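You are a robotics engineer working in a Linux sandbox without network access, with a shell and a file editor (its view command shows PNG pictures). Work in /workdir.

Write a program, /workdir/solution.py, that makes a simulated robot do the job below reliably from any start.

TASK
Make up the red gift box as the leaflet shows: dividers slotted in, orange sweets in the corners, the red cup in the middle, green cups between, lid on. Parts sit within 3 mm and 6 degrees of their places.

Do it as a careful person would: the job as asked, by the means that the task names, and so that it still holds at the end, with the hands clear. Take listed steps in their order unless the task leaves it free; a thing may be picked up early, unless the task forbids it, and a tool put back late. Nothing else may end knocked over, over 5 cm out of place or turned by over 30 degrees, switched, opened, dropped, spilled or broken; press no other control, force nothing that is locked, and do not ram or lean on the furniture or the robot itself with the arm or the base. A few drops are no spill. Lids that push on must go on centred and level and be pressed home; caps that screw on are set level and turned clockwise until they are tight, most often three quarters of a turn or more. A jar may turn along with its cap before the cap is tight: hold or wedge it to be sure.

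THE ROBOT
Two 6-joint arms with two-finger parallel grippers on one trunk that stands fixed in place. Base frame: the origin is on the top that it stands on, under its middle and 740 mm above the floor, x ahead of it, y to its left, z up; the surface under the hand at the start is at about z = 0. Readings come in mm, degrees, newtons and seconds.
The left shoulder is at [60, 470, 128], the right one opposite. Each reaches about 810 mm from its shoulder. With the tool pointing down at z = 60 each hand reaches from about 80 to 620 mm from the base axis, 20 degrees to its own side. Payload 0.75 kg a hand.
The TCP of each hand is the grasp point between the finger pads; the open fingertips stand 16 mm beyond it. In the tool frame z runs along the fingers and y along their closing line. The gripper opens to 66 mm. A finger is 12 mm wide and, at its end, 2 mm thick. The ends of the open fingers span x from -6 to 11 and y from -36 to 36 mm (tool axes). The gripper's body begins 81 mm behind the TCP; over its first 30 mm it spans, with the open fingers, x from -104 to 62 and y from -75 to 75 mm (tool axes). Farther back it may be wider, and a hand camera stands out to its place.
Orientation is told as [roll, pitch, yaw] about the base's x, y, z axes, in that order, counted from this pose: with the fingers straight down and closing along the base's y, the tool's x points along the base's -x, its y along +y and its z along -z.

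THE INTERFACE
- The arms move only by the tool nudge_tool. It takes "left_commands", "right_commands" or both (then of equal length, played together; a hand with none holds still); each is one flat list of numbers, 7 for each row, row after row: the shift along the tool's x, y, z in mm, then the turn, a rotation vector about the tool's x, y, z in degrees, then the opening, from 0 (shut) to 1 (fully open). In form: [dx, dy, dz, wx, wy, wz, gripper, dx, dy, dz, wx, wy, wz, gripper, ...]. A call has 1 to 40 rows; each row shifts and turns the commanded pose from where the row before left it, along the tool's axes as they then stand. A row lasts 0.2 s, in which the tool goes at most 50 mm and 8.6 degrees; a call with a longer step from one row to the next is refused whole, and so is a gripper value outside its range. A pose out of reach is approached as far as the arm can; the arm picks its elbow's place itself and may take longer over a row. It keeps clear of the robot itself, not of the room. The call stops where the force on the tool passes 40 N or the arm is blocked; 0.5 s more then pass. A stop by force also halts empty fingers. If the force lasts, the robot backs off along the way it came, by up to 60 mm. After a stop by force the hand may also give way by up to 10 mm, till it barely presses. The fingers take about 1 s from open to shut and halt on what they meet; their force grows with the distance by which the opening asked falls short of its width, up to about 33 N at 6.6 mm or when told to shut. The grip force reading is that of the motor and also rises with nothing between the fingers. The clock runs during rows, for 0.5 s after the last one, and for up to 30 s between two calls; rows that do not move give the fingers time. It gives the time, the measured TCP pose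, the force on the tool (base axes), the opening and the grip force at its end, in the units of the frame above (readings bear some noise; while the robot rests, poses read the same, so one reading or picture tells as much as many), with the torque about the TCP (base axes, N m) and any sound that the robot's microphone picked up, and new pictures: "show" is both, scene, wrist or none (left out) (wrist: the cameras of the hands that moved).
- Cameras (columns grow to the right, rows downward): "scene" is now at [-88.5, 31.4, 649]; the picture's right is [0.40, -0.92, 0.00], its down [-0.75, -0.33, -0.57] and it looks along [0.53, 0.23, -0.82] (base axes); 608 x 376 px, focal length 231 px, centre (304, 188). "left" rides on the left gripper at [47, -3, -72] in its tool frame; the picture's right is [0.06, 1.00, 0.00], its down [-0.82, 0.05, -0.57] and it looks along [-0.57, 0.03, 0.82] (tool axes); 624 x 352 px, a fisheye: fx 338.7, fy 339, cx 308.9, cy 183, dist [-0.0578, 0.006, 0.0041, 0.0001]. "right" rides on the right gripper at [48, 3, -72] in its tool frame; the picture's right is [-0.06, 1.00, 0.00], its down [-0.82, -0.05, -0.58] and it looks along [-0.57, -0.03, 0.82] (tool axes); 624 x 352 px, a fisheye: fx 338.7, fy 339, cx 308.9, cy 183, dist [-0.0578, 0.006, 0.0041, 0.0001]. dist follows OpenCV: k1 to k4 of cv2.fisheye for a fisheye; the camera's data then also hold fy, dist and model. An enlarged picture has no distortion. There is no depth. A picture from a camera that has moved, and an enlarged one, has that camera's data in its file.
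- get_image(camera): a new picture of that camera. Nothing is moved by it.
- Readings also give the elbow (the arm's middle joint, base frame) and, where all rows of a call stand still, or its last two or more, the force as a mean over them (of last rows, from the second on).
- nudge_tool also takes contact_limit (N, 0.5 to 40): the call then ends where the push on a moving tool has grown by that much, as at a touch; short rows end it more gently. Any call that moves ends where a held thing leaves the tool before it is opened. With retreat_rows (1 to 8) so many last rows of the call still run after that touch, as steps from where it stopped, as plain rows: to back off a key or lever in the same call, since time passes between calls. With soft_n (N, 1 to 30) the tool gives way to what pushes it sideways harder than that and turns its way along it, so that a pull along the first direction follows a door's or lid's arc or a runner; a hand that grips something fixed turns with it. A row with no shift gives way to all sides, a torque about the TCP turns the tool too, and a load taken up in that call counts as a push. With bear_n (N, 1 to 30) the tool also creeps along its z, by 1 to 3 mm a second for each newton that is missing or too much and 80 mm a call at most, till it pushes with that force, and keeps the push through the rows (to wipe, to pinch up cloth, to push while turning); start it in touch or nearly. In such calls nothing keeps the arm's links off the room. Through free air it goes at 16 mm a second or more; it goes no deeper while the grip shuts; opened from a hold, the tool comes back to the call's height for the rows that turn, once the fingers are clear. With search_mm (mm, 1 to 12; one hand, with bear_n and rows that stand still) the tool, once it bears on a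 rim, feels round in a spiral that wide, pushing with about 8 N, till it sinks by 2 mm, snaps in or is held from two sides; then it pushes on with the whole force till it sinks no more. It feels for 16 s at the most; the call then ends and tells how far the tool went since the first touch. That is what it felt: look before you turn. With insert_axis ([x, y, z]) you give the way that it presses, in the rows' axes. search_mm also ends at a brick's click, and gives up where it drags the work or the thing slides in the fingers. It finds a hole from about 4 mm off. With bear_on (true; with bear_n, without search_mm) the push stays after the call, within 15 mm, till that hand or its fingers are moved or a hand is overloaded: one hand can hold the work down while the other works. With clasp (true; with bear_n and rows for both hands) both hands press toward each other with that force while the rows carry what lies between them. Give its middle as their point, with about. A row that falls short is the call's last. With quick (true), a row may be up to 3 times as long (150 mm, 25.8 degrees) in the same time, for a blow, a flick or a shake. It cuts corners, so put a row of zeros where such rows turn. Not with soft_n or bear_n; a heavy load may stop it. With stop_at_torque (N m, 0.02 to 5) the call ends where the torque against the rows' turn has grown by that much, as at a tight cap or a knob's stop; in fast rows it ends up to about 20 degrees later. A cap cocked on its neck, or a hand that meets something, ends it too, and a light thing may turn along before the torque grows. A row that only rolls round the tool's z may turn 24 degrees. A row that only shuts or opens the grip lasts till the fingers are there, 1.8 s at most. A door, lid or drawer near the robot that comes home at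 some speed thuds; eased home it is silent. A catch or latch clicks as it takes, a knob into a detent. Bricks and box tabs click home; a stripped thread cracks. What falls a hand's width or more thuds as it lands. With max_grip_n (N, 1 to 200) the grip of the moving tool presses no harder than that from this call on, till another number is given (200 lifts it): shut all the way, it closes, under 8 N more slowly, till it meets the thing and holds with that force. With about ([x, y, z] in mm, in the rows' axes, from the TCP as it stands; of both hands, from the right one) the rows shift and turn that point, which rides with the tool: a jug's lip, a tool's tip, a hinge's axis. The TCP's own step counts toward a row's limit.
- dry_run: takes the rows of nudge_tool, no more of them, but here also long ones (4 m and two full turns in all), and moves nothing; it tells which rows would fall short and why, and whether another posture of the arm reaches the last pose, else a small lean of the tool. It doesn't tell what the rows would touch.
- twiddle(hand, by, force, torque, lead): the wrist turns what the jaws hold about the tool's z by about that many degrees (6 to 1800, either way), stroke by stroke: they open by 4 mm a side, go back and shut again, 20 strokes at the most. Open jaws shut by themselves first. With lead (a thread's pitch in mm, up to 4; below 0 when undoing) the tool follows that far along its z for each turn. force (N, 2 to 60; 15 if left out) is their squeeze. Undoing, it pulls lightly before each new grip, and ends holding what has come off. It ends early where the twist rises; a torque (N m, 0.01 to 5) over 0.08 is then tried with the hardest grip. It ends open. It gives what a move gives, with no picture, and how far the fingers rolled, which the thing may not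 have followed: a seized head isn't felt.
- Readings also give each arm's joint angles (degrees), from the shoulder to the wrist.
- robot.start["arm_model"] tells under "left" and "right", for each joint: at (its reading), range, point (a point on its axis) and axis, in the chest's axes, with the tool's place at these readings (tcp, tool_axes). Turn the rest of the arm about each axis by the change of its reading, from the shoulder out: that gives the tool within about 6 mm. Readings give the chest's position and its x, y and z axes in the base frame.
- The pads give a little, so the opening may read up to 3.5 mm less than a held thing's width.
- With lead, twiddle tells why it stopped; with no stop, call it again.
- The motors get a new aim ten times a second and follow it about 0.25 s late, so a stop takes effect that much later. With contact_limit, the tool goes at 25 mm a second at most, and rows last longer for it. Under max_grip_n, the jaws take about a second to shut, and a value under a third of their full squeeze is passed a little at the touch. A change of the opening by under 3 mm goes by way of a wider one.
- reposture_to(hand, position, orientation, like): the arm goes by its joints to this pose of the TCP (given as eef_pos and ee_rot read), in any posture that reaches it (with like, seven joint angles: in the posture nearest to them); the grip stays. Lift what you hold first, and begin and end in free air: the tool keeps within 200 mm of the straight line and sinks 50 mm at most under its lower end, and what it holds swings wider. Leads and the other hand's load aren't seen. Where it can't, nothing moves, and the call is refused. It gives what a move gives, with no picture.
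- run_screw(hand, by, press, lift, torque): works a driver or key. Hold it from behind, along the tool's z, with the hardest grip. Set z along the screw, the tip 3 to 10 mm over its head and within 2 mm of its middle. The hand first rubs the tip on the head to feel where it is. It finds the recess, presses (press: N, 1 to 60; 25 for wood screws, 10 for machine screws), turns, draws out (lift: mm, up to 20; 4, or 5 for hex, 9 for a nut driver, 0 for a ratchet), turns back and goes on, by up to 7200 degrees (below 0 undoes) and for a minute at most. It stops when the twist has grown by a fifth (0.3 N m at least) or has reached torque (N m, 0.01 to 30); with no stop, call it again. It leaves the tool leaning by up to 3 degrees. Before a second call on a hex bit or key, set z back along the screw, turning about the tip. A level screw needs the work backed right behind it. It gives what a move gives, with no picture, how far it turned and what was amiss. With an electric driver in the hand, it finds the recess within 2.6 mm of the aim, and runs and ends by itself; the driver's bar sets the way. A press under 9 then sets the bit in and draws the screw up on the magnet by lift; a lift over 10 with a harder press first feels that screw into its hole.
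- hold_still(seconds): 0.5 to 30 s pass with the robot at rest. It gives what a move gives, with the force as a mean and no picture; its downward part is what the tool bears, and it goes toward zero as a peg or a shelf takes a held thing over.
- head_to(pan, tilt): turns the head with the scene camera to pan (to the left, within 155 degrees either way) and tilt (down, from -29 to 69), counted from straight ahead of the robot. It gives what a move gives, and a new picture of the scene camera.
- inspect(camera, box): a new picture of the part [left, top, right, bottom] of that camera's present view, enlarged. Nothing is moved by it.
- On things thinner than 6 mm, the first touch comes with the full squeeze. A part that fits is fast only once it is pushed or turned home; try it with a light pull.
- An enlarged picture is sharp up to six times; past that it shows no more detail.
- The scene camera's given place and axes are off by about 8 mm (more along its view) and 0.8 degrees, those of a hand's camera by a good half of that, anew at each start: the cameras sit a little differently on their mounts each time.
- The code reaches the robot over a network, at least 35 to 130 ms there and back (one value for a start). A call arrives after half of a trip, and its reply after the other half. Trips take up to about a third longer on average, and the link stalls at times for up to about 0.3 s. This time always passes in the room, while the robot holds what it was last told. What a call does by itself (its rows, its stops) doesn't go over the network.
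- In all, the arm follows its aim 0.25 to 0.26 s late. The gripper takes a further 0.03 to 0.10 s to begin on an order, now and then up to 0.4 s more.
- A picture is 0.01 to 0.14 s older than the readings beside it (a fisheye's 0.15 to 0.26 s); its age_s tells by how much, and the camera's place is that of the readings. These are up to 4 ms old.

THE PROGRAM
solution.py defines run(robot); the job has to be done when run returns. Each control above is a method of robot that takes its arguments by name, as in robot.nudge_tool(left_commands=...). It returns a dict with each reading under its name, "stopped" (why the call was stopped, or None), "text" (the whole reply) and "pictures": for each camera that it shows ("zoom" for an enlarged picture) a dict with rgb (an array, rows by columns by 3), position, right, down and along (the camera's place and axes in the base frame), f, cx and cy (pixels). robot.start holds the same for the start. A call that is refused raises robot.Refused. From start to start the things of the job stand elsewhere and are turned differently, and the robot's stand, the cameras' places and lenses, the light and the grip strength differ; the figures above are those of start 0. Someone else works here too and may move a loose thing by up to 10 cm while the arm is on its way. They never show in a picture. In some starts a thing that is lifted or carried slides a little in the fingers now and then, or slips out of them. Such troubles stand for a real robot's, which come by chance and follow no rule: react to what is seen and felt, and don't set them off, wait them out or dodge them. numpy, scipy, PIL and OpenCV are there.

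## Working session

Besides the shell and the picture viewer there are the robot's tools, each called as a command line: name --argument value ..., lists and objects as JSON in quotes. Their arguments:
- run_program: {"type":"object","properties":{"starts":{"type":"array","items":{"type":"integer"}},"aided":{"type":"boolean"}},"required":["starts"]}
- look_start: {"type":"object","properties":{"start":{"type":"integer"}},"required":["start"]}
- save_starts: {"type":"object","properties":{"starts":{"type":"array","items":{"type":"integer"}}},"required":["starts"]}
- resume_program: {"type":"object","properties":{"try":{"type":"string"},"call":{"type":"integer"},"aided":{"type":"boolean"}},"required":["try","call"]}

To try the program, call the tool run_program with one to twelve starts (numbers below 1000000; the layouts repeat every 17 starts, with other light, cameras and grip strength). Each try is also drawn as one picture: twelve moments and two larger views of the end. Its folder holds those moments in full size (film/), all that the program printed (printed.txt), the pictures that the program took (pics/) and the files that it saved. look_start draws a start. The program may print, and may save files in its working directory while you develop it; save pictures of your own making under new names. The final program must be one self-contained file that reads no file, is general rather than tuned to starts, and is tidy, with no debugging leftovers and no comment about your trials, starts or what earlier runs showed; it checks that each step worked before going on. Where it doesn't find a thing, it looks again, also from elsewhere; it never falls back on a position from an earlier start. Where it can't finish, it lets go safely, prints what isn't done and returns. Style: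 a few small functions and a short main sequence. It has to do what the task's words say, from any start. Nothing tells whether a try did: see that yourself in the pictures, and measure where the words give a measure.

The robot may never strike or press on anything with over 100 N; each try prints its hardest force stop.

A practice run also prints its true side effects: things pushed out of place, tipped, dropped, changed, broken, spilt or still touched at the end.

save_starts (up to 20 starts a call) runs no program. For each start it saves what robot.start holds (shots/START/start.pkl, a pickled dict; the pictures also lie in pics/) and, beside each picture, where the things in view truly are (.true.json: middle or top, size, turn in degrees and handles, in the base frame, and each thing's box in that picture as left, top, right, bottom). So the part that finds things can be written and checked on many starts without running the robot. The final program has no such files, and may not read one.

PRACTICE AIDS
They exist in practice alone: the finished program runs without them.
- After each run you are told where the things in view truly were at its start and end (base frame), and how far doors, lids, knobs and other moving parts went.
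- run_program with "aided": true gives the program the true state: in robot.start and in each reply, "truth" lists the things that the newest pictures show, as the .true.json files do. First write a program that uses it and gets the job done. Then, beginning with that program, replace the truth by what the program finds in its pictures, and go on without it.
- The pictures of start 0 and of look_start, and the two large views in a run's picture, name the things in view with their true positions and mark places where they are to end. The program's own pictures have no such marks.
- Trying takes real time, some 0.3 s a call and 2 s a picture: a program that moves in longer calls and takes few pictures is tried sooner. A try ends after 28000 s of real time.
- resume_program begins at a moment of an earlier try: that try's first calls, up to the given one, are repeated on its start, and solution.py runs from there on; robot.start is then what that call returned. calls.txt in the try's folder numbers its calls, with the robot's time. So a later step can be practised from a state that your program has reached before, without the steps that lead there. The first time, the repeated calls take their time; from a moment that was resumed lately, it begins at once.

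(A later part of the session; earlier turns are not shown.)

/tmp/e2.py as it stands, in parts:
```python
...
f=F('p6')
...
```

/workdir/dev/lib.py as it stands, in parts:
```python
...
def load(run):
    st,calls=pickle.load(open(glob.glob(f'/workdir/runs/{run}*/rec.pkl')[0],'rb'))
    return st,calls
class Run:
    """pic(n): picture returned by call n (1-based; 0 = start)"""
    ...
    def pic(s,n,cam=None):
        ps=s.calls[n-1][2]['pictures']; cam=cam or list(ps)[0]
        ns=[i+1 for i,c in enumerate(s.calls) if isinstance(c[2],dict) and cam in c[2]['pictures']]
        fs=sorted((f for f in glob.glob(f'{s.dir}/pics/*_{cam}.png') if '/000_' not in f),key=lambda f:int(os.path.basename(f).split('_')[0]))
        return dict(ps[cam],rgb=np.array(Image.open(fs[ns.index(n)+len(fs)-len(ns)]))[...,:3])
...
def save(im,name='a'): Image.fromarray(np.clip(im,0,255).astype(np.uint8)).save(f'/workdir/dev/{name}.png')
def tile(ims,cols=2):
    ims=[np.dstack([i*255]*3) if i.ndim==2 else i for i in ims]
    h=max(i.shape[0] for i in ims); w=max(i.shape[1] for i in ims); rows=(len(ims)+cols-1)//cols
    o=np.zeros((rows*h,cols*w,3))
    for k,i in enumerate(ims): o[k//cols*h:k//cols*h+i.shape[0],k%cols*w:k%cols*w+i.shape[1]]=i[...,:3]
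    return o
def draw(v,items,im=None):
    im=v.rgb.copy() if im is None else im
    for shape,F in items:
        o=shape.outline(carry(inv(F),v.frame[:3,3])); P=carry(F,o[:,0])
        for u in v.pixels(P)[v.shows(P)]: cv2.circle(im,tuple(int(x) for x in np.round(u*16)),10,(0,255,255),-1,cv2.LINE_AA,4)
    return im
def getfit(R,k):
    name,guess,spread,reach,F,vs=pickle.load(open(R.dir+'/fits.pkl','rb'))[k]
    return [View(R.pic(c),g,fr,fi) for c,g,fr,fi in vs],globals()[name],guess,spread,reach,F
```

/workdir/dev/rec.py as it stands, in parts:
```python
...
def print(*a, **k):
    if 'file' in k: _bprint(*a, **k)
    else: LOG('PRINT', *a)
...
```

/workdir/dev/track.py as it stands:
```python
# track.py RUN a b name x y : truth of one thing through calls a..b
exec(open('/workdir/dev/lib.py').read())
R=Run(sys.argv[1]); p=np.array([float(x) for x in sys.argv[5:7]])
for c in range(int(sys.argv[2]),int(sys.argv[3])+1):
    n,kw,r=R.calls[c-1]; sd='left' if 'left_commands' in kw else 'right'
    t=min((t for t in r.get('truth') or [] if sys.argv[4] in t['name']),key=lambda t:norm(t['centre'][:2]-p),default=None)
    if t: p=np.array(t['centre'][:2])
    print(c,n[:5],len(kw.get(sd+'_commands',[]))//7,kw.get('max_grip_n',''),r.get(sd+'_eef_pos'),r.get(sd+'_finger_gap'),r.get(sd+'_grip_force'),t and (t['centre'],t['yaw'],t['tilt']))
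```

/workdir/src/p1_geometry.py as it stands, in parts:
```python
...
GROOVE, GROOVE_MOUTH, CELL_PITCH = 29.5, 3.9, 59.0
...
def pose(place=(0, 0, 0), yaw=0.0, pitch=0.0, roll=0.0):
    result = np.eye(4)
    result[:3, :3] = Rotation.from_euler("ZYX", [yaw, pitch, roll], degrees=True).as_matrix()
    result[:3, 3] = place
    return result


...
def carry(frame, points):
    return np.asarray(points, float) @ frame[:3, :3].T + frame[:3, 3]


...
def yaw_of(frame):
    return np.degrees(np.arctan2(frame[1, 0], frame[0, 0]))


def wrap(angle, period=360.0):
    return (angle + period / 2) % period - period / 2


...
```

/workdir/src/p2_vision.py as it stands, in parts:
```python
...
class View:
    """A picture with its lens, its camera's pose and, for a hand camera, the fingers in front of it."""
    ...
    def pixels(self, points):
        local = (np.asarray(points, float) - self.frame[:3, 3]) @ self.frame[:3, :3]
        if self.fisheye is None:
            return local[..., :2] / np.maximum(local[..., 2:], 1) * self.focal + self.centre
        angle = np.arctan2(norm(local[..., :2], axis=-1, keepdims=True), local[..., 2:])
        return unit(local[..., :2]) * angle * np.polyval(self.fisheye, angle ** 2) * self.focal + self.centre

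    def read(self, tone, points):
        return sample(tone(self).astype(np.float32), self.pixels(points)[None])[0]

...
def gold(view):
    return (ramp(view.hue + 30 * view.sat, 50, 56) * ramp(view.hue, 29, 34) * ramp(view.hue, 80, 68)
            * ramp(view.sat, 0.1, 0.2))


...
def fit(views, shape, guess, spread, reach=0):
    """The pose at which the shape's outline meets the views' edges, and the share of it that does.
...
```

```bash
cd /workdir && python dev/track.py 030_start199 752 760 laddu 384 -43;python dev/track.py 030_start199 752 760 "gift box" 384 -43; python dev/track.py 030_start199 793 800 laddu 384 -43; python dev/track.py 030_start199 793 800 "gift box" 384 -43;  grep PLAN runs/030_start199/log.txt | awk -F'[][]' '$2>=728 && $2<=900' | cut -c1-200;  python - <<'E'
exec(open('/workdir/dev/lib.py').read())
out=[]
for r in sorted(glob.glob('/workdir/runs/02*')+glob.glob('/workdir/runs/030*')):
    R=Run(os.path.basename(r))
    m=min([(c[2][s+'_joint angles'][5],i,s) for i,c in enumerate(R.calls) if isinstance(c[2],dict) and 'left_joint angles' in c[2] for s in('left','right')]+[(999,0,0)])
    out.append((m[0],os.path.basename(r),m[1:]))
print(sorted(out)[:24])
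E
```

```text
752 nudge 4  [374.7, -37.0, 40.7] 43.1 0.1 ([384.0, -44.0, 25.0], 22.0, 0)
753 nudge 4  [375.3, -35.3, 41.8] 42.8 0.1 ([384.0, -44.0, 25.0], 21.0, 0)
754 nudge 4  [375.3, -36.2, 40.2] 42.2 0.1 ([385.0, -43.0, 25.0], 22.0, 0)
755 nudge 3 10 [376.0, -36.1, 39.0] 38.9 7.8 ([386.0, -41.0, 25.0], 21.0, 0)
756 nudge 3  [375.2, -37.4, 38.0] 38.9 8.2 ([385.0, -43.0, 25.0], 21.0, 0)
757 nudge 3 200 [375.4, -37.7, 38.3] 41.7 0.1 ([385.0, -43.0, 25.0], 21.0, 0)
758 nudge 7  [373.2, -37.7, 82.6] 45.0 0.1 ([385.0, -44.0, 25.0], 20.0, 0)
759 nudge 3 200 [373.4, -37.3, 85.6] 65.9 0.0 ([385.0, -44.0, 25.0], 20.0, 0)
760 nudge 5  [372.5, -37.7, 118.6] 65.9 0.0 ([385.0, -44.0, 25.0], 20.0, 0)
752 nudge 4  [374.7, -37.0, 40.7] 43.1 0.1 ([316.0, 7.0, 26.0], 94.0, 0)
753 nudge 4  [375.3, -35.3, 41.8] 42.8 0.1 ([316.0, 8.0, 26.0], 94.0, 0)
754 nudge 4  [375.3, -36.2, 40.2] 42.2 0.1 ([316.0, 8.0, 26.0], 94.0, 0)
755 nudge 3 10 [376.0, -36.1, 39.0] 38.9 7.8 ([316.0, 8.0, 26.0], 94.0, 0)
756 nudge 3  [375.2, -37.4, 38.0] 38.9 8.2 ([316.0, 8.0, 26.0], 94.0, 0)
757 nudge 3 200 [375.4, -37.7, 38.3] 41.7 0.1 ([316.0, 7.0, 26.0], 94.0, 0)
758 nudge 7  [373.2, -37.7, 82.6] 45.0 0.1 ([316.0, 7.0, 26.0], 93.0, 0)
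759 nudge 3 200 [373.4, -37.3, 85.6] 65.9 0.0 ([316.0, 7.0, 26.0], 93.0, 0)
760 nudge 5  [372.5, -37.7, 118.6] 65.9 0.0 ([316.0, 7.0, 26.0], 93.0, 0)
793 nudge 4  [377.6, -43.9, 42.5] 42.6 0.1 ([382.0, -42.0, 25.0], 20.0, 0)
794 nudge 4  [377.9, -42.1, 42.0] 42.4 0.1 ([383.0, -41.0, 25.0], 19.0, 0)
795 nudge 3 10 [377.7, -42.7, 41.3] 38.8 9.0 ([383.0, -40.0, 25.0], 17.0, 0)
796 nudge 3  [376.6, -42.9, 41.4] 38.8 8.7 ([382.0, -40.0, 25.0], 17.0, 0)
797 nudge 3 200 [378.0, -42.1, 41.7] 42.8 0.0 ([382.0, -40.0, 25.0], 17.0, 0)
798 nudge 7  [369.3, -45.0, 82.5] 44.8 0.1 ([378.0, -39.0, 25.0], 16.0, 0)
799 nudge 3 200 [369.3, -45.9, 86.3] 65.8 0.3 ([378.0, -39.0, 25.0], 16.0, 0)
800 nudge 5  [368.8, -44.6, 114.9] 65.8 0.1 ([378.0, -39.0, 25.0], 16.0, 0)
793 nudge 4  [377.6, -43.9, 42.5] 42.6 0.1 ([314.0, 10.0, 26.0], 93.0, 0)
794 nudge 4  [377.9, -42.1, 42.0] 42.4 0.1 ([314.0, 10.0, 26.0], 93.0, 0)
795 nudge 3 10 [377.7, -42.7, 41.3] 38.8 9.0 ([314.0, 10.0, 26.0], 93.0, 0)
796 nudge 3  [376.6, -42.9, 41.4] 38.8 8.7 ([314.0, 10.0, 26.0], 93.0, 0)
797 nudge 3 200 [378.0, -42.1, 41.7] 42.8 0.0 ([314.0, 10.0, 26.0], 93.0, 0)
798 nudge 7  [369.3, -45.0, 82.5] 44.8 0.1 ([311.0, 12.0, 26.0], 92.0, 0)
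799 nudge 3 200 [369.3, -45.9, 86.3] 65.8 0.3 ([311.0, 12.0, 26.0], 92.0, 0)
800 nudge 5  [368.8, -44.6, 114.9] 65.8 0.1 ([311.0, 12.0, 26.0], 92.0, 0)
[728]   PLAN left score -13.0 room -2.7 lean -3 hand [-42.0 -25.8 10.9] op 42 mid in hand [0.1 -0.2 -0.6] in box [69.4 -56.1 18.5]
[728]   PLAN right score -12.6 room -2.3 lean -5 hand [52.2 -19.1 -16.6] op 42 mid in hand [0.1 0.4 -1.5] in box [69.4 -56.1 18.5]
[738]   PLAN right score -5.0 room -0.3 lean 19 hand [135.8 15.0 -7.7] op 43 mid in hand [-0.4 -0.0 -4.6] in box [64.6 -54.7 21.0]
[776]   PLAN left score -9.5 room -1.2 lean 6 hand [133.1 25.0 -15.6] op 43 mid in hand [-0.1 0.0 -5.8] in box [71.3 -55.8 18.9]
[776]   PLAN right score -12.3 room -2.4 lean 4 hand [144.6 25.2 -11.7] op 43 mid in hand [-0.1 0.0 -6.2] in box [71.3 -55.8 18.9]
[780]   PLAN left score -4.6 room -0.0 lean -23 hand [-48.9 -18.8 12.3] op 43 mid in hand [0.6 -0.1 -5.7] in box [66.2 -53.8 21.9]
[816]   PLAN left score -10.0 room -1.5 lean -6 hand [-47.2 -25.5 13.9] op 42 mid in hand [0.1 -0.3 -0.9] in box [68.9 -53.7 21.7]
[816]   PLAN right score -10.3 room -1.6 lean 6 hand [132.5 25.7 -13.5] op 42 mid in hand [-0.1 0.3 -1.3] in box [68.9 -53.7 21.7]
[821]   PLAN left score -13.0 room -2.8 lean 24 hand [-126.4 9.2 17.0] op 42 mid in hand [-0.5 -0.4 0.1] in box [66.2 -55.0 21.8]
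[861]   PLAN left score -15.3 room -4.1 lean -8 hand [-44.3 -27.6 15.1] op 43 mid in hand [0.0 -0.1 -2.4] in box [72.2 -56.8 19.0]
[861]   PLAN right score -12.6 room -2.7 lean -4 hand [48.3 -19.6 -18.4] op 43 mid in hand [0.1 0.0 -4.5] in box [72.2 -56.8 19.0]
[871]   PLAN right score -7.7 room -1.1 lean -19 hand [-40.3 -21.1 9.0] op 42 mid in hand [0.2 -0.0 -4.6] in box [66.8 -55.4 20.0]
[(-84.6, '030_start200', (569, 'left')), (9.1, '022_start73', (413, 'right')), (26.0, '030_start199', (395, 'left')), (27.6, '023_start92', (433, 'right')), (28.2, '023_start95', (491, 'right')), (29.1, '020_start61', (515, 'right')), (29.1, '025_start95', (428, 'right')), (30.9, '020_start55', (654, 'right')), (31.3, '022_start84', (425, 'right')), (31.5, '020_start65', (105, 'left')), (31.8, '023_start99', (105, 'left')), (31.8, '025_start99', (107, 'left')), (32.4, '023_start93', (104, 'left')), (32.7, '020_start59', (103, 'left')), (32.9, '026_start148', (57, 'left')), (32.9, '026_start199', (128, 'left')), (33.0, '023_start114', (105, 'left')), (33.0, '026_start165', (118, 'left')), (33.2, '024_start131', (111, 'left')), (33.2, '026_start182', (56, 'left')), (33.6, '022_start80', (104, 'left')), (33.6, '024_start118', (55, 'left')), (33.7, '023_start98', (109, 'left')), (33.8, '026_start200', (114, 'left'))]
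```

```bash
cd /workdir && cat dev/t61.py dev/t60.py; python dev/t61.py 019 020 022 023 024 026 030 | tail -40
```

```text
import sys,glob,re,pickle,numpy as np
np.set_printoptions(precision=1,suppress=True,linewidth=200)
S=[]
for run in sorted(sum((glob.glob('/workdir/runs/%s*'%a) for a in sys.argv[1:]),[])):
    fs=pickle.load(open(run+'/fits.pkl','rb')); kind={f[5][-1][0]:(f[0],f[3]) for f in fs if 'DIVIDER' in f[0]}
    cur=None; n=0
    for l in open(run+'/log.txt'):
        if 'STEP divider' in l: n+=1; tr=0
        m=re.match(r'\[(\d+)\] +ends \[(.*)\] \[(.*)\]',l)
        if not m: continue
        e=np.array([m[2].split(),m[3].split()],float); k=kind[int(m[1])]
        if k[0]=='LIFTED_DIVIDER': cur=None; last=e
        elif k[1]==12:
            if cur is None: tr+=1; cur=[last]; S.append((run[-12:],n,tr,m[1],cur))
            cur.append(e)
first=[s for s in S if s[2]==1]; print(len(first),'insertions',len(S),'tries')
for i,h in enumerate((40,33,16,-2)):
    a=np.array([s[4][i+1][:,2].max()-h for s in first if len(s[4])>i+1]); print(h,np.percentile(a,[5,50,90,95,98,100]))
for n in (1,2,3,4):
    d=np.array([s[4][1][:,1]-s[4][0][:,1] for s in first if s[1]==n]); y=np.array([s[4][1][:,1] for s in first if s[1]==n]); print(n,'drift',d.mean(0),d.std(0),'y',y.mean(0),y.std(0))
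for s in S:
    c=s[4]
    if s[2]<4 and (len(c)<5 or c[1][:,2].max()>44 or c[2][:,2].max()>37 or c[3][:,2].max()>21): print(*s[:4],'x %.1f y'%c[0][0,0],c[0][:,1],c[1][:,1],'z',*[e[:,2].round().astype(int) for e in c[1:]])
exec(open('/workdir/dev/lib.py').read())
R=Run(sys.argv[1]); fs=pickle.load(open(R.dir+'/fits.pkl','rb')); ims=[]
for c in map(int,sys.argv[2:]):
    best=None
    for k,f in enumerate(fs):
        if 'DIVIDER' in f[0] and f[5][-1][0]==c:
            vs,sh,g,sp,re,F=getfit(R,k); r=fit(vs,sh,g,sp,re)
            if best is None or r.share>best[0].share: best=(r,vs,sh,k)
    r,vs,sh,k=best; box=[x[4] for x in fs[:k] if x[0]=='BOX' and x[5][0][3] is None][-1]
    T=R.calls[c-2][2]['truth']+R.calls[c-1][2]['truth']; tb=[t for t in T if t['name']=='red gift box'][-1]
    M=box@inv(pose((*tb['centre'][:2],0),yaw_of(box)+wrap(tb['yaw']-yaw_of(box),90)))
    t=min((t for t in T if 'divider' in t['name']),key=lambda t:norm(carry(M,t['centre'])-r.frame[:3,3]))
    print(c,'%.2f'%r.share,[round(fit([v],sh,r.frame,[.01]*6).share,2) for v in vs],'fit',untwist(inv(box)@r.frame),'true',carry(inv(box)@M,t['centre']),wrap(t['yaw']-tb['yaw'],90),t['tilt'])
    ims+=[draw(v,[(sh,r.frame)]) for v in vs]
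save(tile(ims[:6],2))
239 insertions 260 tries
40 [-1.   0.3  1.9  2.6  5.2 11.1]
33 [-0.9  0.4  1.4  1.9  2.6 12.9]
16 [-0.9  0.3  1.4  1.8  2.2 29.9]
-2 [1.5 2.2 3.4 3.9 5.8 6.7]
1 drift [0.  0.1] [0.6 0.6] y [-0.1  0. ] [0.7 0.4]
2 drift [0.4 0.3] [0.7 0.5] y [0.4 0.5] [0.6 0.5]
3 drift [0. 0.] [1.3 0.5] y [-0.2 -0.1] [0.8 0.5]
4 drift [-0.2 -0. ] [0.6 0.4] y [-0.1 -0.2] [0.7 0.4]
/020_start54 3 1 174 x -0.5 y [-0.1  0.4] [-1.  -0.7] z [48 39]
/020_start54 3 2 215 x 0.2 y [-0.2 -0. ] [-1.  -1.6] z [49 44] [49 43] [-22   8]
/020_start56 3 1 185 x 0.1 y [ 0.4 -0.1] [1.1 0.9] z [35 44]
/020_start66 1 1 92 x -2.3 y [-1.1  1. ] [-1.4 -0.5] z [34 45]
/023_start86 4 1 253 x -0.3 y [-0.5  0.1] [-1.6 -0.2] z [45 42] [45 26]
/023_start91 3 1 199 x 0.3 y [-1.5 -0.1] [-1.8 -1.1] z [50 33]
/023_start91 3 2 235 x -0.2 y [-2.7 -0.1] [-0.5 -0.9] z [52 28]
/023_start91 3 3 280 x -4.2 y [2.9 3.1] [0.1 0.4] z [28 45]
024_start131 4 1 265 x 0.5 y [-0.9 -0.2] [-1.3 -0.2] z [46 41] [46 24]
026_start166 3 1 183 x 0.3 y [-1.2 -0.6] [-1.8 -0.8] z [45 39] [45 28]
030_start196 4 1 269 x 0.4 y [-1.  -0.5] [-2.  -1.3] z [46 44] [46 44] [46 -1]
030_start196 4 2 313 x -0.9 y [5.5 0.5] [-0.3  0.3] z [42 40] [41 32]
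030_start196 4 3 353 x -0.3 y [4.7 0.5] [0.1 0.1] z [43 42] [43 29]
030_start200 3 1 202 x -0.6 y [-8.2 -0.2] [-0.5 -0.4] z [51 34]
```

```bash
cd /workdir && cat > dev/t66.py <<'E'
import sys,io,contextlib
with contextlib.redirect_stdout(io.StringIO()): exec(open('/workdir/dev/t61.py').read())
exec(open('/workdir/dev/lib.py').read())
np.set_printoptions(precision=2)
rows=[]; cache={}
for run,n,tr,c,cur in S:
    if tr>1: continue
    run=run.strip('/')
    if run not in cache: cache={run:Run(run)}
    R=cache[run]; c=int(c)
    slot=[pose(yaw=yaw) @ pose((0, side * GROOVE, 20)) for yaw, side in ((-90, -1), (-90, 1), (0, -1), (0, 1))][n-1]
    out=[]
    for cc in (c-3,c):
        T=(R.calls[cc-2][2].get('truth') or [])+(R.calls[cc-1][2].get('truth') or []); tb=[t for t in T if t['name']=='red gift box']
        if not tb: break
        M=inv(pose((*tb[0]['centre'][:2],0),wrap(tb[0]['yaw'],90))@slot)
        t=min((t for t in T if 'divider' in t['name']),key=lambda t:norm(carry(M,t['centre'])-(0,0,45)))
        p=carry(M,t['centre']); a=np.radians(wrap(t['yaw']-tb[0]['yaw'],90))
        out+=[p[0],p[1]+90*a,p[1]-90*a,p[2]]
    if len(out)==8 and abs(out[1])<10: rows.append([n,cur[0][0,0]-.3,*cur[0][:,1],cur[0][:,2].mean(),cur[1][0,0],*cur[1][:,1],cur[1][:,2].mean(),*out,cur[1][:,2].max()>44])
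A=np.array(rows)
for n in (1,2,3,4):
    B=A[(A[:,0]==n)&(A[:,-1]==0)]; print(n,len(B),'meas',B[:,1:5].mean(0),B[:,1:5].std(0),'true-meas',np.mean(B[:,9:13]-B[:,1:5],0),np.std(B[:,9:13]-B[:,1:5],0),'after',np.mean(B[:,13:17]-B[:,5:9],0))
print(A[A[:,-1]==1])
B=A[(A[:,0]>2)&(A[:,-1]==0)]; print(np.sort(B[:,6])); print(np.sort(B[:,7])); print(np.sort(B[:,5]))
B=A[(A[:,0]<3)&(A[:,-1]==0)]; print(np.sort(B[:,6])); print(np.sort(B[:,7]))
E
python dev/t66.py 019 020 022 023 024 026 030
```

```text
1 59 meas [-0.28 -0.12 -0.05 -0.31] [0.3  0.54 0.63 0.75] true-meas [ 0.14  0.97 -0.48 48.5 ] [0.48 1.07 0.96 0.91] after [ 0.17  0.71 -0.36 -0.77]
2 60 meas [-0.23 -0.07  0.21 -0.22] [0.32 0.71 0.53 0.73] true-meas [ 0.    0.02 -0.94 49.04] [0.44 0.92 0.95 0.48] after [-0.01 -0.05 -0.86  0.02]
3 55 meas [-0.31 -0.04 -0.1  -0.06] [0.37 0.78 0.49 1.07] true-meas [-0.4   0.21 -0.07 48.86] [0.74 1.34 0.72 1.05] after [-0.36  0.06 -0.2  -0.11]
4 56 meas [-0.19  0.15 -0.18 -0.2 ] [0.33 0.73 0.5  0.78] true-meas [-0.42 -0.31  0.02 49.24] [0.72 1.26 0.69 0.84] after [-0.34 -0.19 -0.09 -0.22]
[[ 3.   -0.8  -0.1   0.4  -0.6  -0.2  -1.   -0.7  43.5  -0.47  4.07  0.93 48.   -0.49  4.65 -1.64 43.    1.  ]
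 [ 3.   -0.2   0.4  -0.1  -0.4  -0.4   1.1   0.9  39.5  -1.   -0.5  -0.5  49.   -1.    0.5   0.5  40.    1.  ]
 [ 1.   -2.6  -1.1   1.    0.65 -1.   -1.4  -0.5  39.35  1.43  1.68 -1.46 50.    1.43  0.11  0.11 37.    1.  ]
 [ 4.   -0.6  -0.5   0.1  -1.3  -0.4  -1.6  -0.2  43.65 -0.99 -2.02  1.12 48.   -1.02 -3.02  0.12 44.    1.  ]
 [ 3.    0.   -1.5  -0.1   1.05  0.2  -1.8  -1.1  41.65 -2.36  5.16  2.02 45.   -1.47  3.11 -0.03 40.    1.  ]
 [ 4.    0.2  -0.9  -0.2  -1.2   0.6  -1.3  -0.2  43.15 -1.04 -2.93  0.21 48.   -1.04 -2.93  0.21 43.    1.  ]
 [ 3.    0.   -1.2  -0.6   0.6   0.1  -1.8  -0.8  41.95 -0.8  -1.63 -1.63 50.   -0.8  -1.63 -1.63 42.    1.  ]
 [ 4.    0.1  -1.   -0.5   0.65 -0.3  -2.   -1.3  45.   -0.54 -0.44 -0.44 50.   -2.44 -1.61 -1.61 45.    1.  ]
 [ 3.   -0.9  -8.2  -0.2   2.75  0.1  -0.5  -0.4  42.8  -0.19  8.04 -1.38 48.   -1.31  5.6  -0.68 41.    1.  ]]
[-2.1 -1.7 -1.6 -1.6 -1.3 -1.1 -1.  -1.  -1.  -1.  -0.9 -0.9 -0.8 -0.8 -0.8 -0.8 -0.7 -0.7 -0.7 -0.7 -0.7 -0.6 -0.6 -0.6 -0.6 -0.6 -0.6 -0.5 -0.5 -0.5 -0.5 -0.5 -0.5 -0.5 -0.4 -0.4 -0.4 -0.4 -0.4
 -0.4 -0.3 -0.3 -0.3 -0.3 -0.3 -0.2 -0.2 -0.2 -0.2 -0.2 -0.1 -0.1 -0.1 -0.1 -0.1 -0.1 -0.1 -0.1 -0.1 -0.1 -0.1 -0.1 -0.  -0.  -0.  -0.   0.1  0.1  0.1  0.1  0.1  0.1  0.2  0.2  0.2  0.2  0.2  0.3
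  0.3  0.3  0.3  0.3  0.3  0.3  0.4  0.4  0.4  0.5  0.5  0.6  0.6  0.6  0.6  0.6  0.7  0.7  0.7  0.7  0.9  0.9  0.9  0.9  1.   1.   1.   1.   1.1  1.2  1.2  1.2  1.3]
[-1.4 -1.  -0.9 -0.9 -0.8 -0.8 -0.8 -0.8 -0.8 -0.7 -0.7 -0.7 -0.7 -0.7 -0.7 -0.6 -0.6 -0.6 -0.5 -0.5 -0.5 -0.5 -0.5 -0.5 -0.5 -0.5 -0.5 -0.5 -0.5 -0.4 -0.4 -0.4 -0.4 -0.4 -0.4 -0.4 -0.4 -0.4 -0.3
 -0.3 -0.3 -0.3 -0.3 -0.3 -0.3 -0.3 -0.3 -0.3 -0.2 -0.2 -0.2 -0.2 -0.2 -0.2 -0.1 -0.1 -0.1 -0.1 -0.1 -0.1 -0.1 -0.1 -0.1 -0.1 -0.1 -0.1 -0.1 -0.   0.  -0.   0.   0.   0.   0.1  0.1  0.1  0.1  0.1
  0.1  0.1  0.1  0.1  0.2  0.2  0.2  0.2  0.3  0.3  0.3  0.3  0.4  0.4  0.4  0.4  0.4  0.4  0.4  0.5  0.5  0.5  0.6  0.6  0.7  0.7  0.7  0.8  0.8  0.8  0.8  0.9  0.9]
[-1.2 -1.2 -0.9 -0.9 -0.9 -0.9 -0.8 -0.8 -0.8 -0.7 -0.7 -0.7 -0.7 -0.7 -0.7 -0.6 -0.6 -0.6 -0.6 -0.6 -0.6 -0.6 -0.5 -0.5 -0.5 -0.5 -0.5 -0.5 -0.5 -0.5 -0.4 -0.4 -0.4 -0.4 -0.4 -0.3 -0.3 -0.3 -0.3
 -0.3 -0.3 -0.3 -0.3 -0.2 -0.2 -0.2 -0.2 -0.2 -0.2 -0.2 -0.2 -0.2 -0.2 -0.1 -0.1 -0.1 -0.1 -0.1 -0.1 -0.1 -0.1 -0.  -0.   0.   0.  -0.  -0.   0.   0.  -0.  -0.   0.   0.  -0.   0.1  0.1  0.1  0.1
  0.1  0.2  0.2  0.2  0.2  0.2  0.2  0.2  0.3  0.3  0.3  0.3  0.3  0.3  0.3  0.4  0.4  0.4  0.4  0.4  0.5  0.5  0.6  0.6  0.6  0.7  0.7  1.   1.   1.   1.   1.   1.2]
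[-1.6 -1.3 -1.2 -1.2 -1.1 -1.1 -1.1 -1.  -1.  -0.9 -0.9 -0.8 -0.7 -0.6 -0.6 -0.6 -0.6 -0.5 -0.5 -0.5 -0.5 -0.4 -0.4 -0.4 -0.4 -0.3 -0.3 -0.3 -0.3 -0.3 -0.3 -0.2 -0.2 -0.2 -0.2 -0.2 -0.1 -0.1 -0.1
 -0.1 -0.1 -0.1 -0.1 -0.1  0.   0.   0.   0.   0.   0.   0.1  0.1  0.1  0.1  0.1  0.1  0.1  0.1  0.2  0.2  0.2  0.2  0.2  0.3  0.3  0.3  0.3  0.4  0.4  0.4  0.4  0.4  0.4  0.4  0.4  0.4  0.5  0.5
  0.5  0.5  0.5  0.5  0.5  0.5  0.5  0.6  0.6  0.6  0.6  0.6  0.7  0.7  0.7  0.7  0.7  0.7  0.8  0.8  0.8  0.8  0.8  0.8  0.9  0.9  0.9  0.9  0.9  1.   1.   1.   1.   1.   1.1  1.2  1.2  1.2  1.2
  1.3  1.3]
[-1.2 -0.9 -0.6 -0.6 -0.6 -0.6 -0.5 -0.5 -0.5 -0.4 -0.4 -0.4 -0.4 -0.3 -0.3 -0.3 -0.3 -0.3 -0.3 -0.3 -0.3 -0.2 -0.2 -0.2 -0.2 -0.2 -0.1 -0.1 -0.1 -0.1 -0.1 -0.1 -0.1 -0.  -0.  -0.   0.   0.   0.
  0.  -0.  -0.  -0.   0.   0.   0.   0.   0.   0.1  0.1  0.1  0.1  0.1  0.1  0.1  0.2  0.2  0.2  0.2  0.2  0.2  0.2  0.3  0.3  0.3  0.3  0.3  0.3  0.4  0.4  0.4  0.4  0.4  0.4  0.4  0.4  0.4  0.4
  0.4  0.5  0.5  0.5  0.5  0.5  0.6  0.6  0.6  0.7  0.7  0.7  0.7  0.7  0.7  0.7  0.8  0.8  0.8  0.8  0.8  0.8  0.8  0.8  0.9  0.9  0.9  1.   1.   1.1  1.1  1.1  1.1  1.2  1.2  1.2  1.3  1.3  1.3
  1.4  1.8]
```

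```bash
cd /workdir && awk -F'[][]' '$2>=165 && $2<=240' runs/030_start200/log.txt | cut -c1-150; python dev/t60.py 030_start200 $(awk -F'[][]' '$2>=170 && $2<=200 && /ends/ {print $2}' runs/030_start200/log.txt | tail -3)
```

```text
[170]     ends [-1.7 0.6 8.8] [-1.7 1.9 9.4]
[174]     settle 4 [-0.3 -0.8 -0.1] at [340.5 -34.8 66.8]
[176]     ends [-0.5 -8.2 5.0] [-0.3 -0.9 0.3]
[181]     settle 5 [0.5 -0.2 0.8] at [340.1 -31.1 64.1]
[183]     ends [0.1 6.9 -3.9] [0.3 -0.1 0.1]
[188]     settle 5 [-0.0 -0.7 0.6] at [340.5 -34.7 66.7]
[190]     ends [-0.6 -8.2 5.4] [-0.4 -0.2 0.1]
[199]     settle 9 [-0.0 0.1 0.0] at [340.6 -31.2 64.6]
[202]     ends [0.1 -0.5 51.1] [0.9 -0.4 34.5]
[205]     ends [1.5 4.1 15.9] [2.0 -1.5 4.4]
[208]     settle 3 [0.1 -0.5 0.8] at [340.5 -34.9 66.4]
[210]     ends [0.5 -7.7 5.5] [0.7 -1.2 0.6]
[212]     settle 2 [-0.4 0.5 -0.3] at [339.6 -31.2 64.3]
[214]     ends [-0.7 8.6 -5.0] [-0.5 0.7 -0.3]
[217]     settle 3 [0.4 0.3 -0.4] at [340.1 -35.2 66.6]
[219]     ends [0.4 0.6 -0.4] [0.4 0.2 -0.4]
[222]     ends [0.0 0.3 40.4] [0.0 0.1 40.3]
[225]     ends [-0.1 0.4 32.9] [-0.1 -0.0 32.9]
[228]     ends [0.1 0.7 15.4] [0.1 -0.1 15.6]
[231]     ends [0.4 1.1 -1.0] [0.4 0.4 0.1]
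[240]   fit#296 box 0.88 [-0.4 0.4 -0.6 0.0 0.1 0.0] at [336.8 -5.4 -0.6] true 341 4 26 y-83 t0
176 0.35 [np.float64(0.25), np.float64(0.45)] fit [ -1.1 -33.9  72.1  -0.6  -1.5  -2.3] true [ -1.8 -31.   70. ] 0.0 180
183 0.46 [np.float64(0.38), np.float64(0.56)] fit [  0.2 -26.2  67.6   0.1   1.3   2.2] true [ -0.2 -26.2  68. ] 2.0 179
190 0.36 [np.float64(0.26), np.float64(0.44)] fit [ -1.2 -33.6  72.2  -0.6  -1.7  -2.6] true [ -1.7 -30.   70. ] 0.0 180
```

View /workdir/dev/a.png

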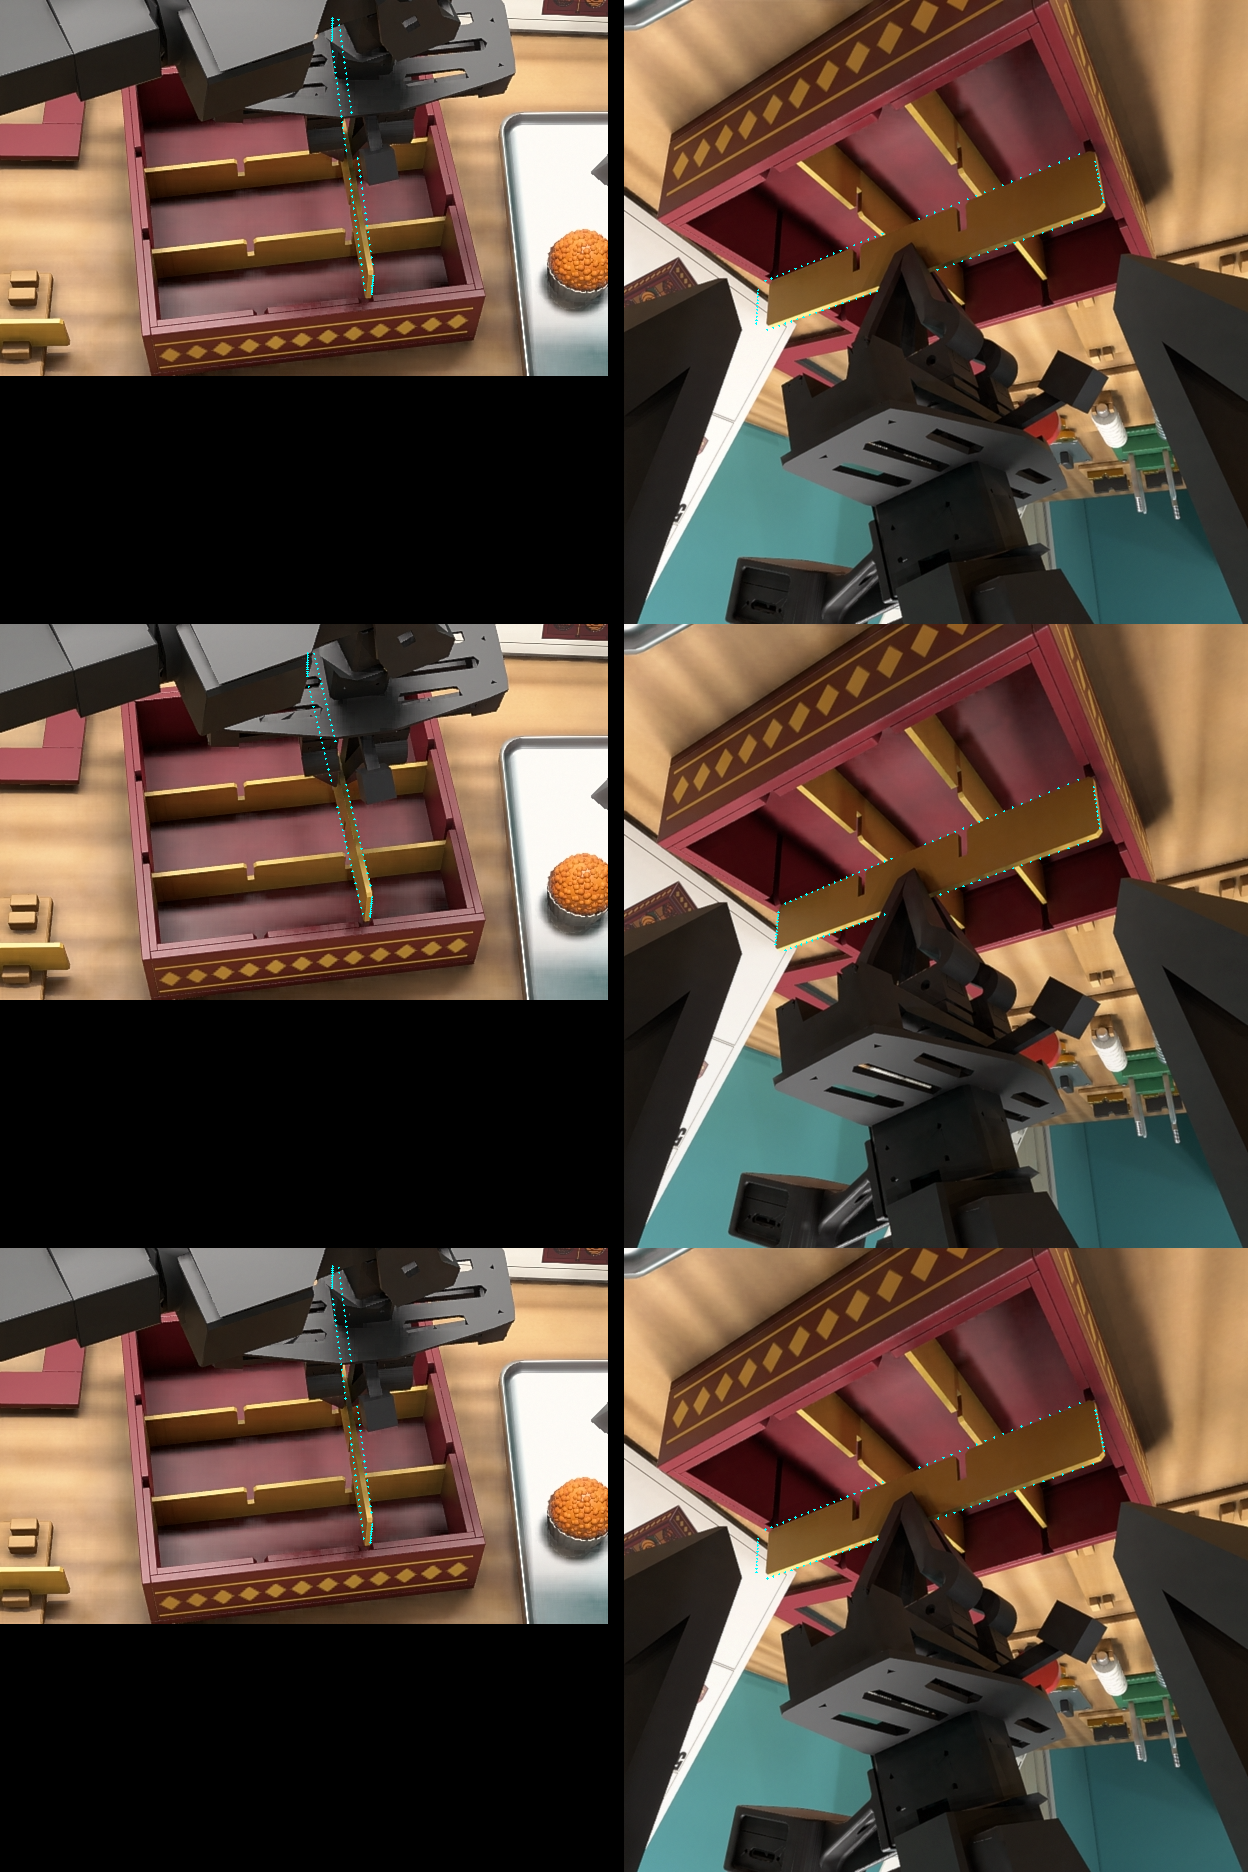

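```bash
cd /workdir && cat > dev/t67.py <<'E'
exec(open('/workdir/dev/lib.py').read())
ims=[]
for run,c in (('030_start200',176),('023_start91',196),('020_start54',171),('030_start196',266),('023_start86',250),('024_start131',262)):
    R=Run(run); fs=pickle.load(open(R.dir+'/fits.pkl','rb'))
    k=[k for k,f in enumerate(fs) if 'DIVIDER' in f[0] and f[5][-1][0]==c][0]
    vs,sh,g,sp,re,F=getfit(R,k); v=vs[1]
    r=max((fit(vs,sh,g@pose(pitch=p),sp,re) for p in (0,-5,5,-10,10)),key=lambda r:r.share)
    P=carry(r.frame,[(x,0,0) for x in (-70,-45,45,70)]); px=v.pixels(P).astype(int)
    print(run,r.share,[(int(v.hue[y,x]),round(float(v.sat[y,x]),2),round(float(v.val[y,x]),2)) for x,y in px])
    ims+=[draw(v,[(sh,r.frame)])[100:420,60:560],gold(v)[100:420,60:560]]
save(tile(ims,4))
E
python dev/t67.py
```

```text
030_start200 0.3541666666666667 [(30, 0.8, 0.38), (30, 0.77, 0.42), (33, 0.7, 0.47), (32, 0.62, 0.5)]Traceback (most recent call last):
  File "/workdir/dev/t67.py", line 5, in <module>
    k=[k for k,f in enumerate(fs) if 'DIVIDER' in f[0] and f[5][-1][0]==c][0]
      ~~~~~~~~~~~~~~~~~~~~~~~~~~~~~~~~~~~~~~~~~~~~~~~~~~~~~~~~~~~~~~~~~~~~^^^
IndexError: list index out of range
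```

View /workdir/dev/a.png

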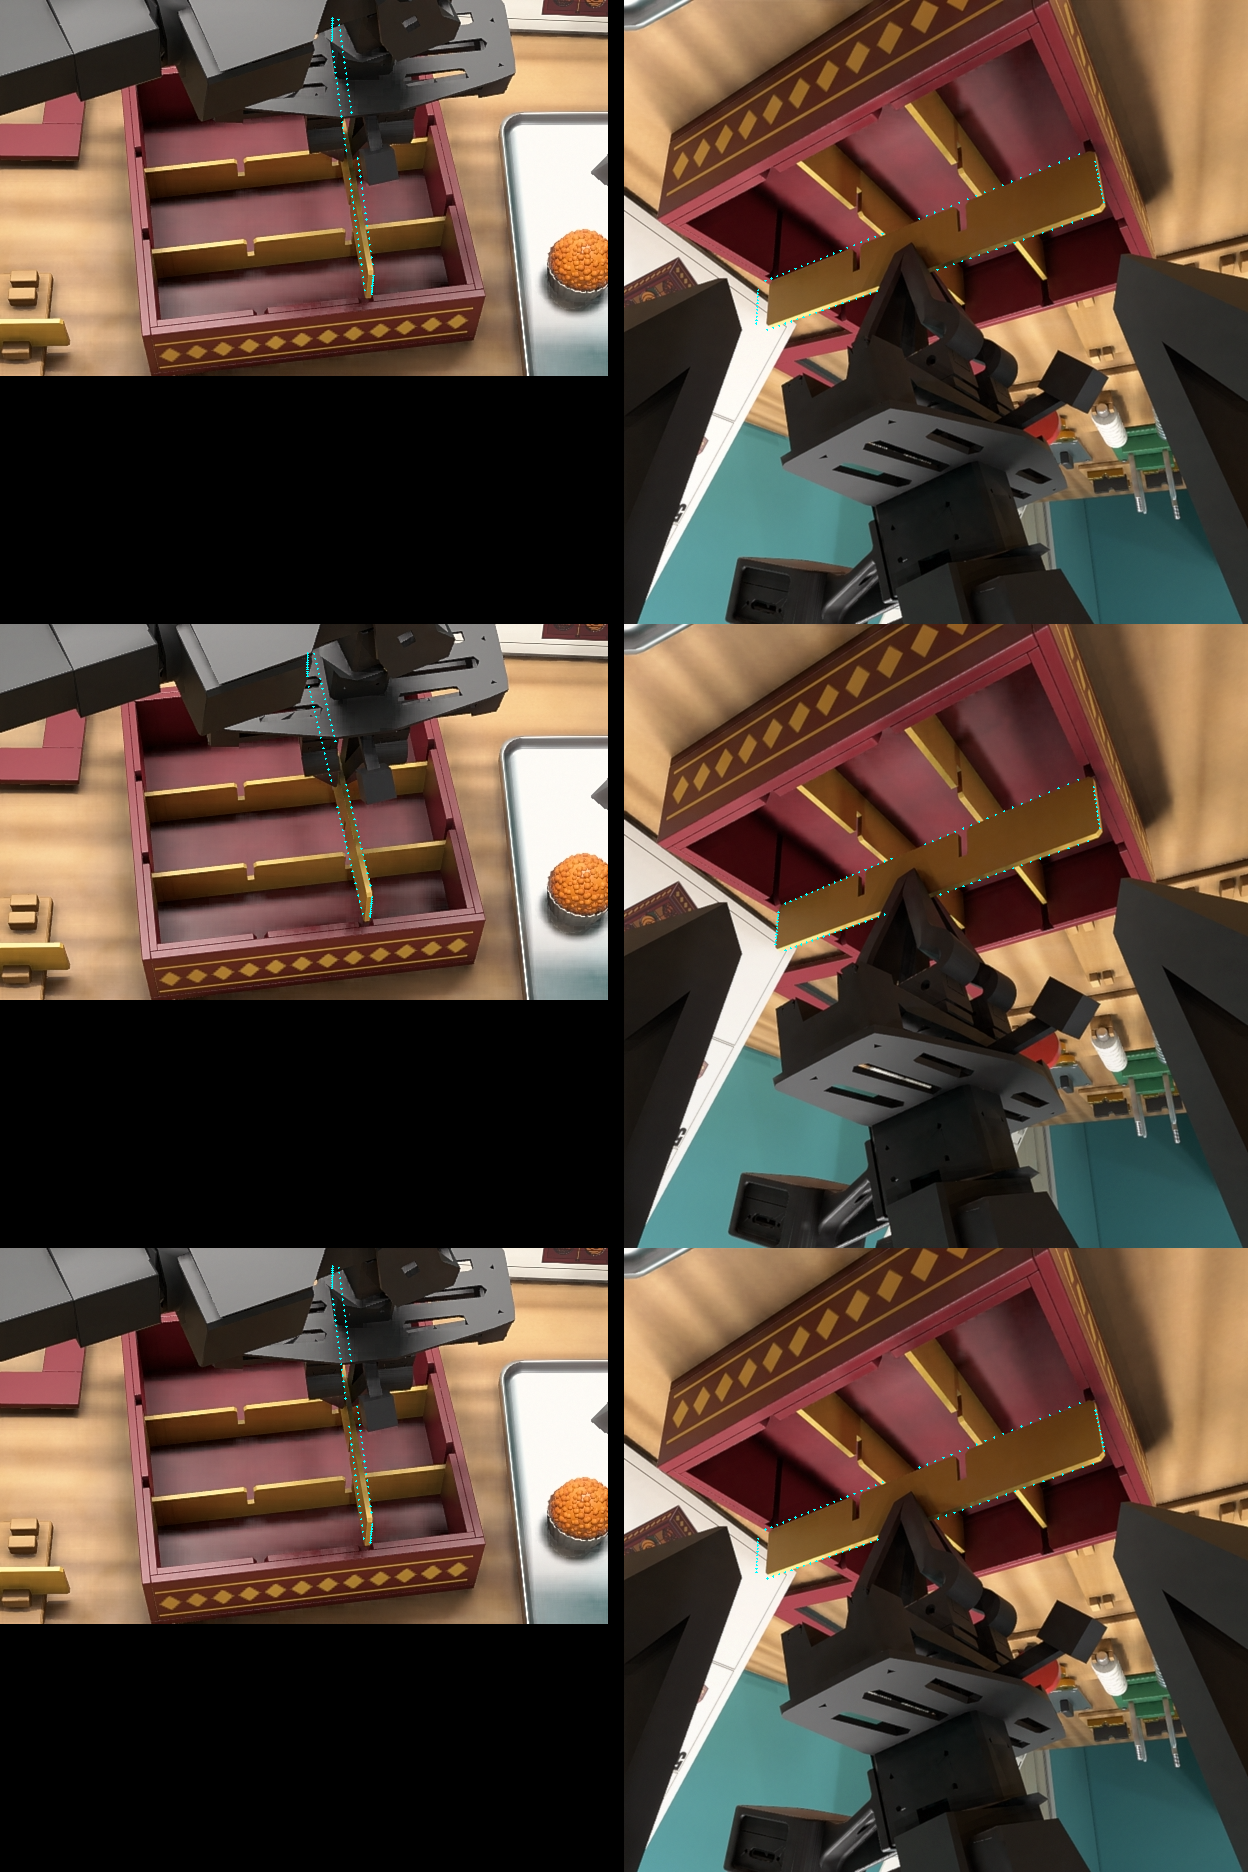

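```bash
cd /workdir && cat > dev/t68.py <<'E'
# dataset of line-up views with truth
exec(open('/workdir/dev/lib.py').read())
D=[]
for run in sorted(sum((glob.glob('/workdir/runs/%s*'%a) for a in sys.argv[1:]),[])):
    R=Run(os.path.basename(run)); fs=pickle.load(open(R.dir+'/fits.pkl','rb')); seen=set(); box=None; items=[]
    for k,f in enumerate(fs):
        if f[0]=='BOX' and f[5][0][3] is None: box=f[4]
        c=f[5][-1][0]
        if f[0]=='SLOTTED_DIVIDER' and items: D.append(items[-1]); items=[]
        if f[0]!='LIFTED_DIVIDER' or c in seen: continue
        seen.add(c)
        T=(R.calls[c-2][2].get('truth') or [])+(R.calls[c-1][2].get('truth') or []); tb=[t for t in T if t['name']=='red gift box']
        if not tb: continue
        tb=tb[-1]; M=box@inv(pose((*tb['centre'][:2],0),yaw_of(box)+wrap(tb['yaw']-yaw_of(box),90)))
        t=min((t for t in T if 'divider' in t['name']),key=lambda t:norm(carry(M,t['centre'])-f[1][:3,3]))
        true=pose(carry(M,t['centre']),yaw_of(f[1])+wrap(yaw_of(M)+t['yaw']-yaw_of(f[1]),90))
        items.append((os.path.basename(run),c,[(R.pic(cc),g,fr,fi) for cc,g,fr,fi in f[5]],f[1],true,box))
pickle.dump(D,open('/tmp/lineup.pkl','wb')); print(len(D))
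E
time python dev/t68.py 020 022 023 024 026 030; cat > dev/t69.py <<'E'
exec(open('/workdir/dev/lib.py').read())
D=pickle.load(open('/tmp/lineup.pkl','rb')); np.set_printoptions(precision=2)
C=[]
for run,c,vs,g,true,box in D:
    v=View(*vs[1]); loc=inv(box)@g; n=(2 if abs(yaw_of(loc))<45 else 0)
    n+= (loc[1,3]>0) if n else (loc[0,3]>0)
    px=v.pixels(carry(g,[(x,0,0) for x in (-70,-45,45,70)])).astype(int)
    C+=[(n,v.hue[y,x],v.sat[y,x],v.val[y,x],v.hue[y,x]+30*v.sat[y,x]) for x,y in px]
C=np.array(C)
for n in range(4): print(n); print(np.percentile(C[C[:,0]==n][:,1:],[0,3,10,50,90,100],axis=0).T)
E
python dev/t69.py
```

```text
244
0
[[12.43 16.   18.68 34.15 36.37 38.94]
 [ 0.32  0.41  0.51  0.69  0.73  0.74]
 [ 0.1   0.11  0.13  0.46  0.6   0.76]
 [24.55 28.42 33.65 54.87 57.65 59.58]]
1
[[28.87 30.81 32.02 33.95 36.   37.66]
 [ 0.69  0.7   0.71  0.73  0.76  0.78]
 [ 0.31  0.35  0.37  0.48  0.59  0.68]
 [52.16 53.43 54.3  55.87 57.46 58.85]]
2
[[26.52 29.32 30.23 33.06 35.3  37.36]
 [ 0.62  0.64  0.65  0.73  0.77  0.81]
 [ 0.3   0.32  0.35  0.39  0.46  0.52]
 [49.79 50.69 52.36 54.5  56.54 58.09]]
3
[[28.93 30.17 30.81 32.59 34.39 35.57]
 [ 0.64  0.66  0.67  0.72  0.77  0.79]
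 [ 0.32  0.34  0.35  0.41  0.47  0.52]
 [50.77 51.64 52.18 54.13 56.28 57.81]]
real	0m40.536s
user	0m21.786s
sys	0m3.017s
```

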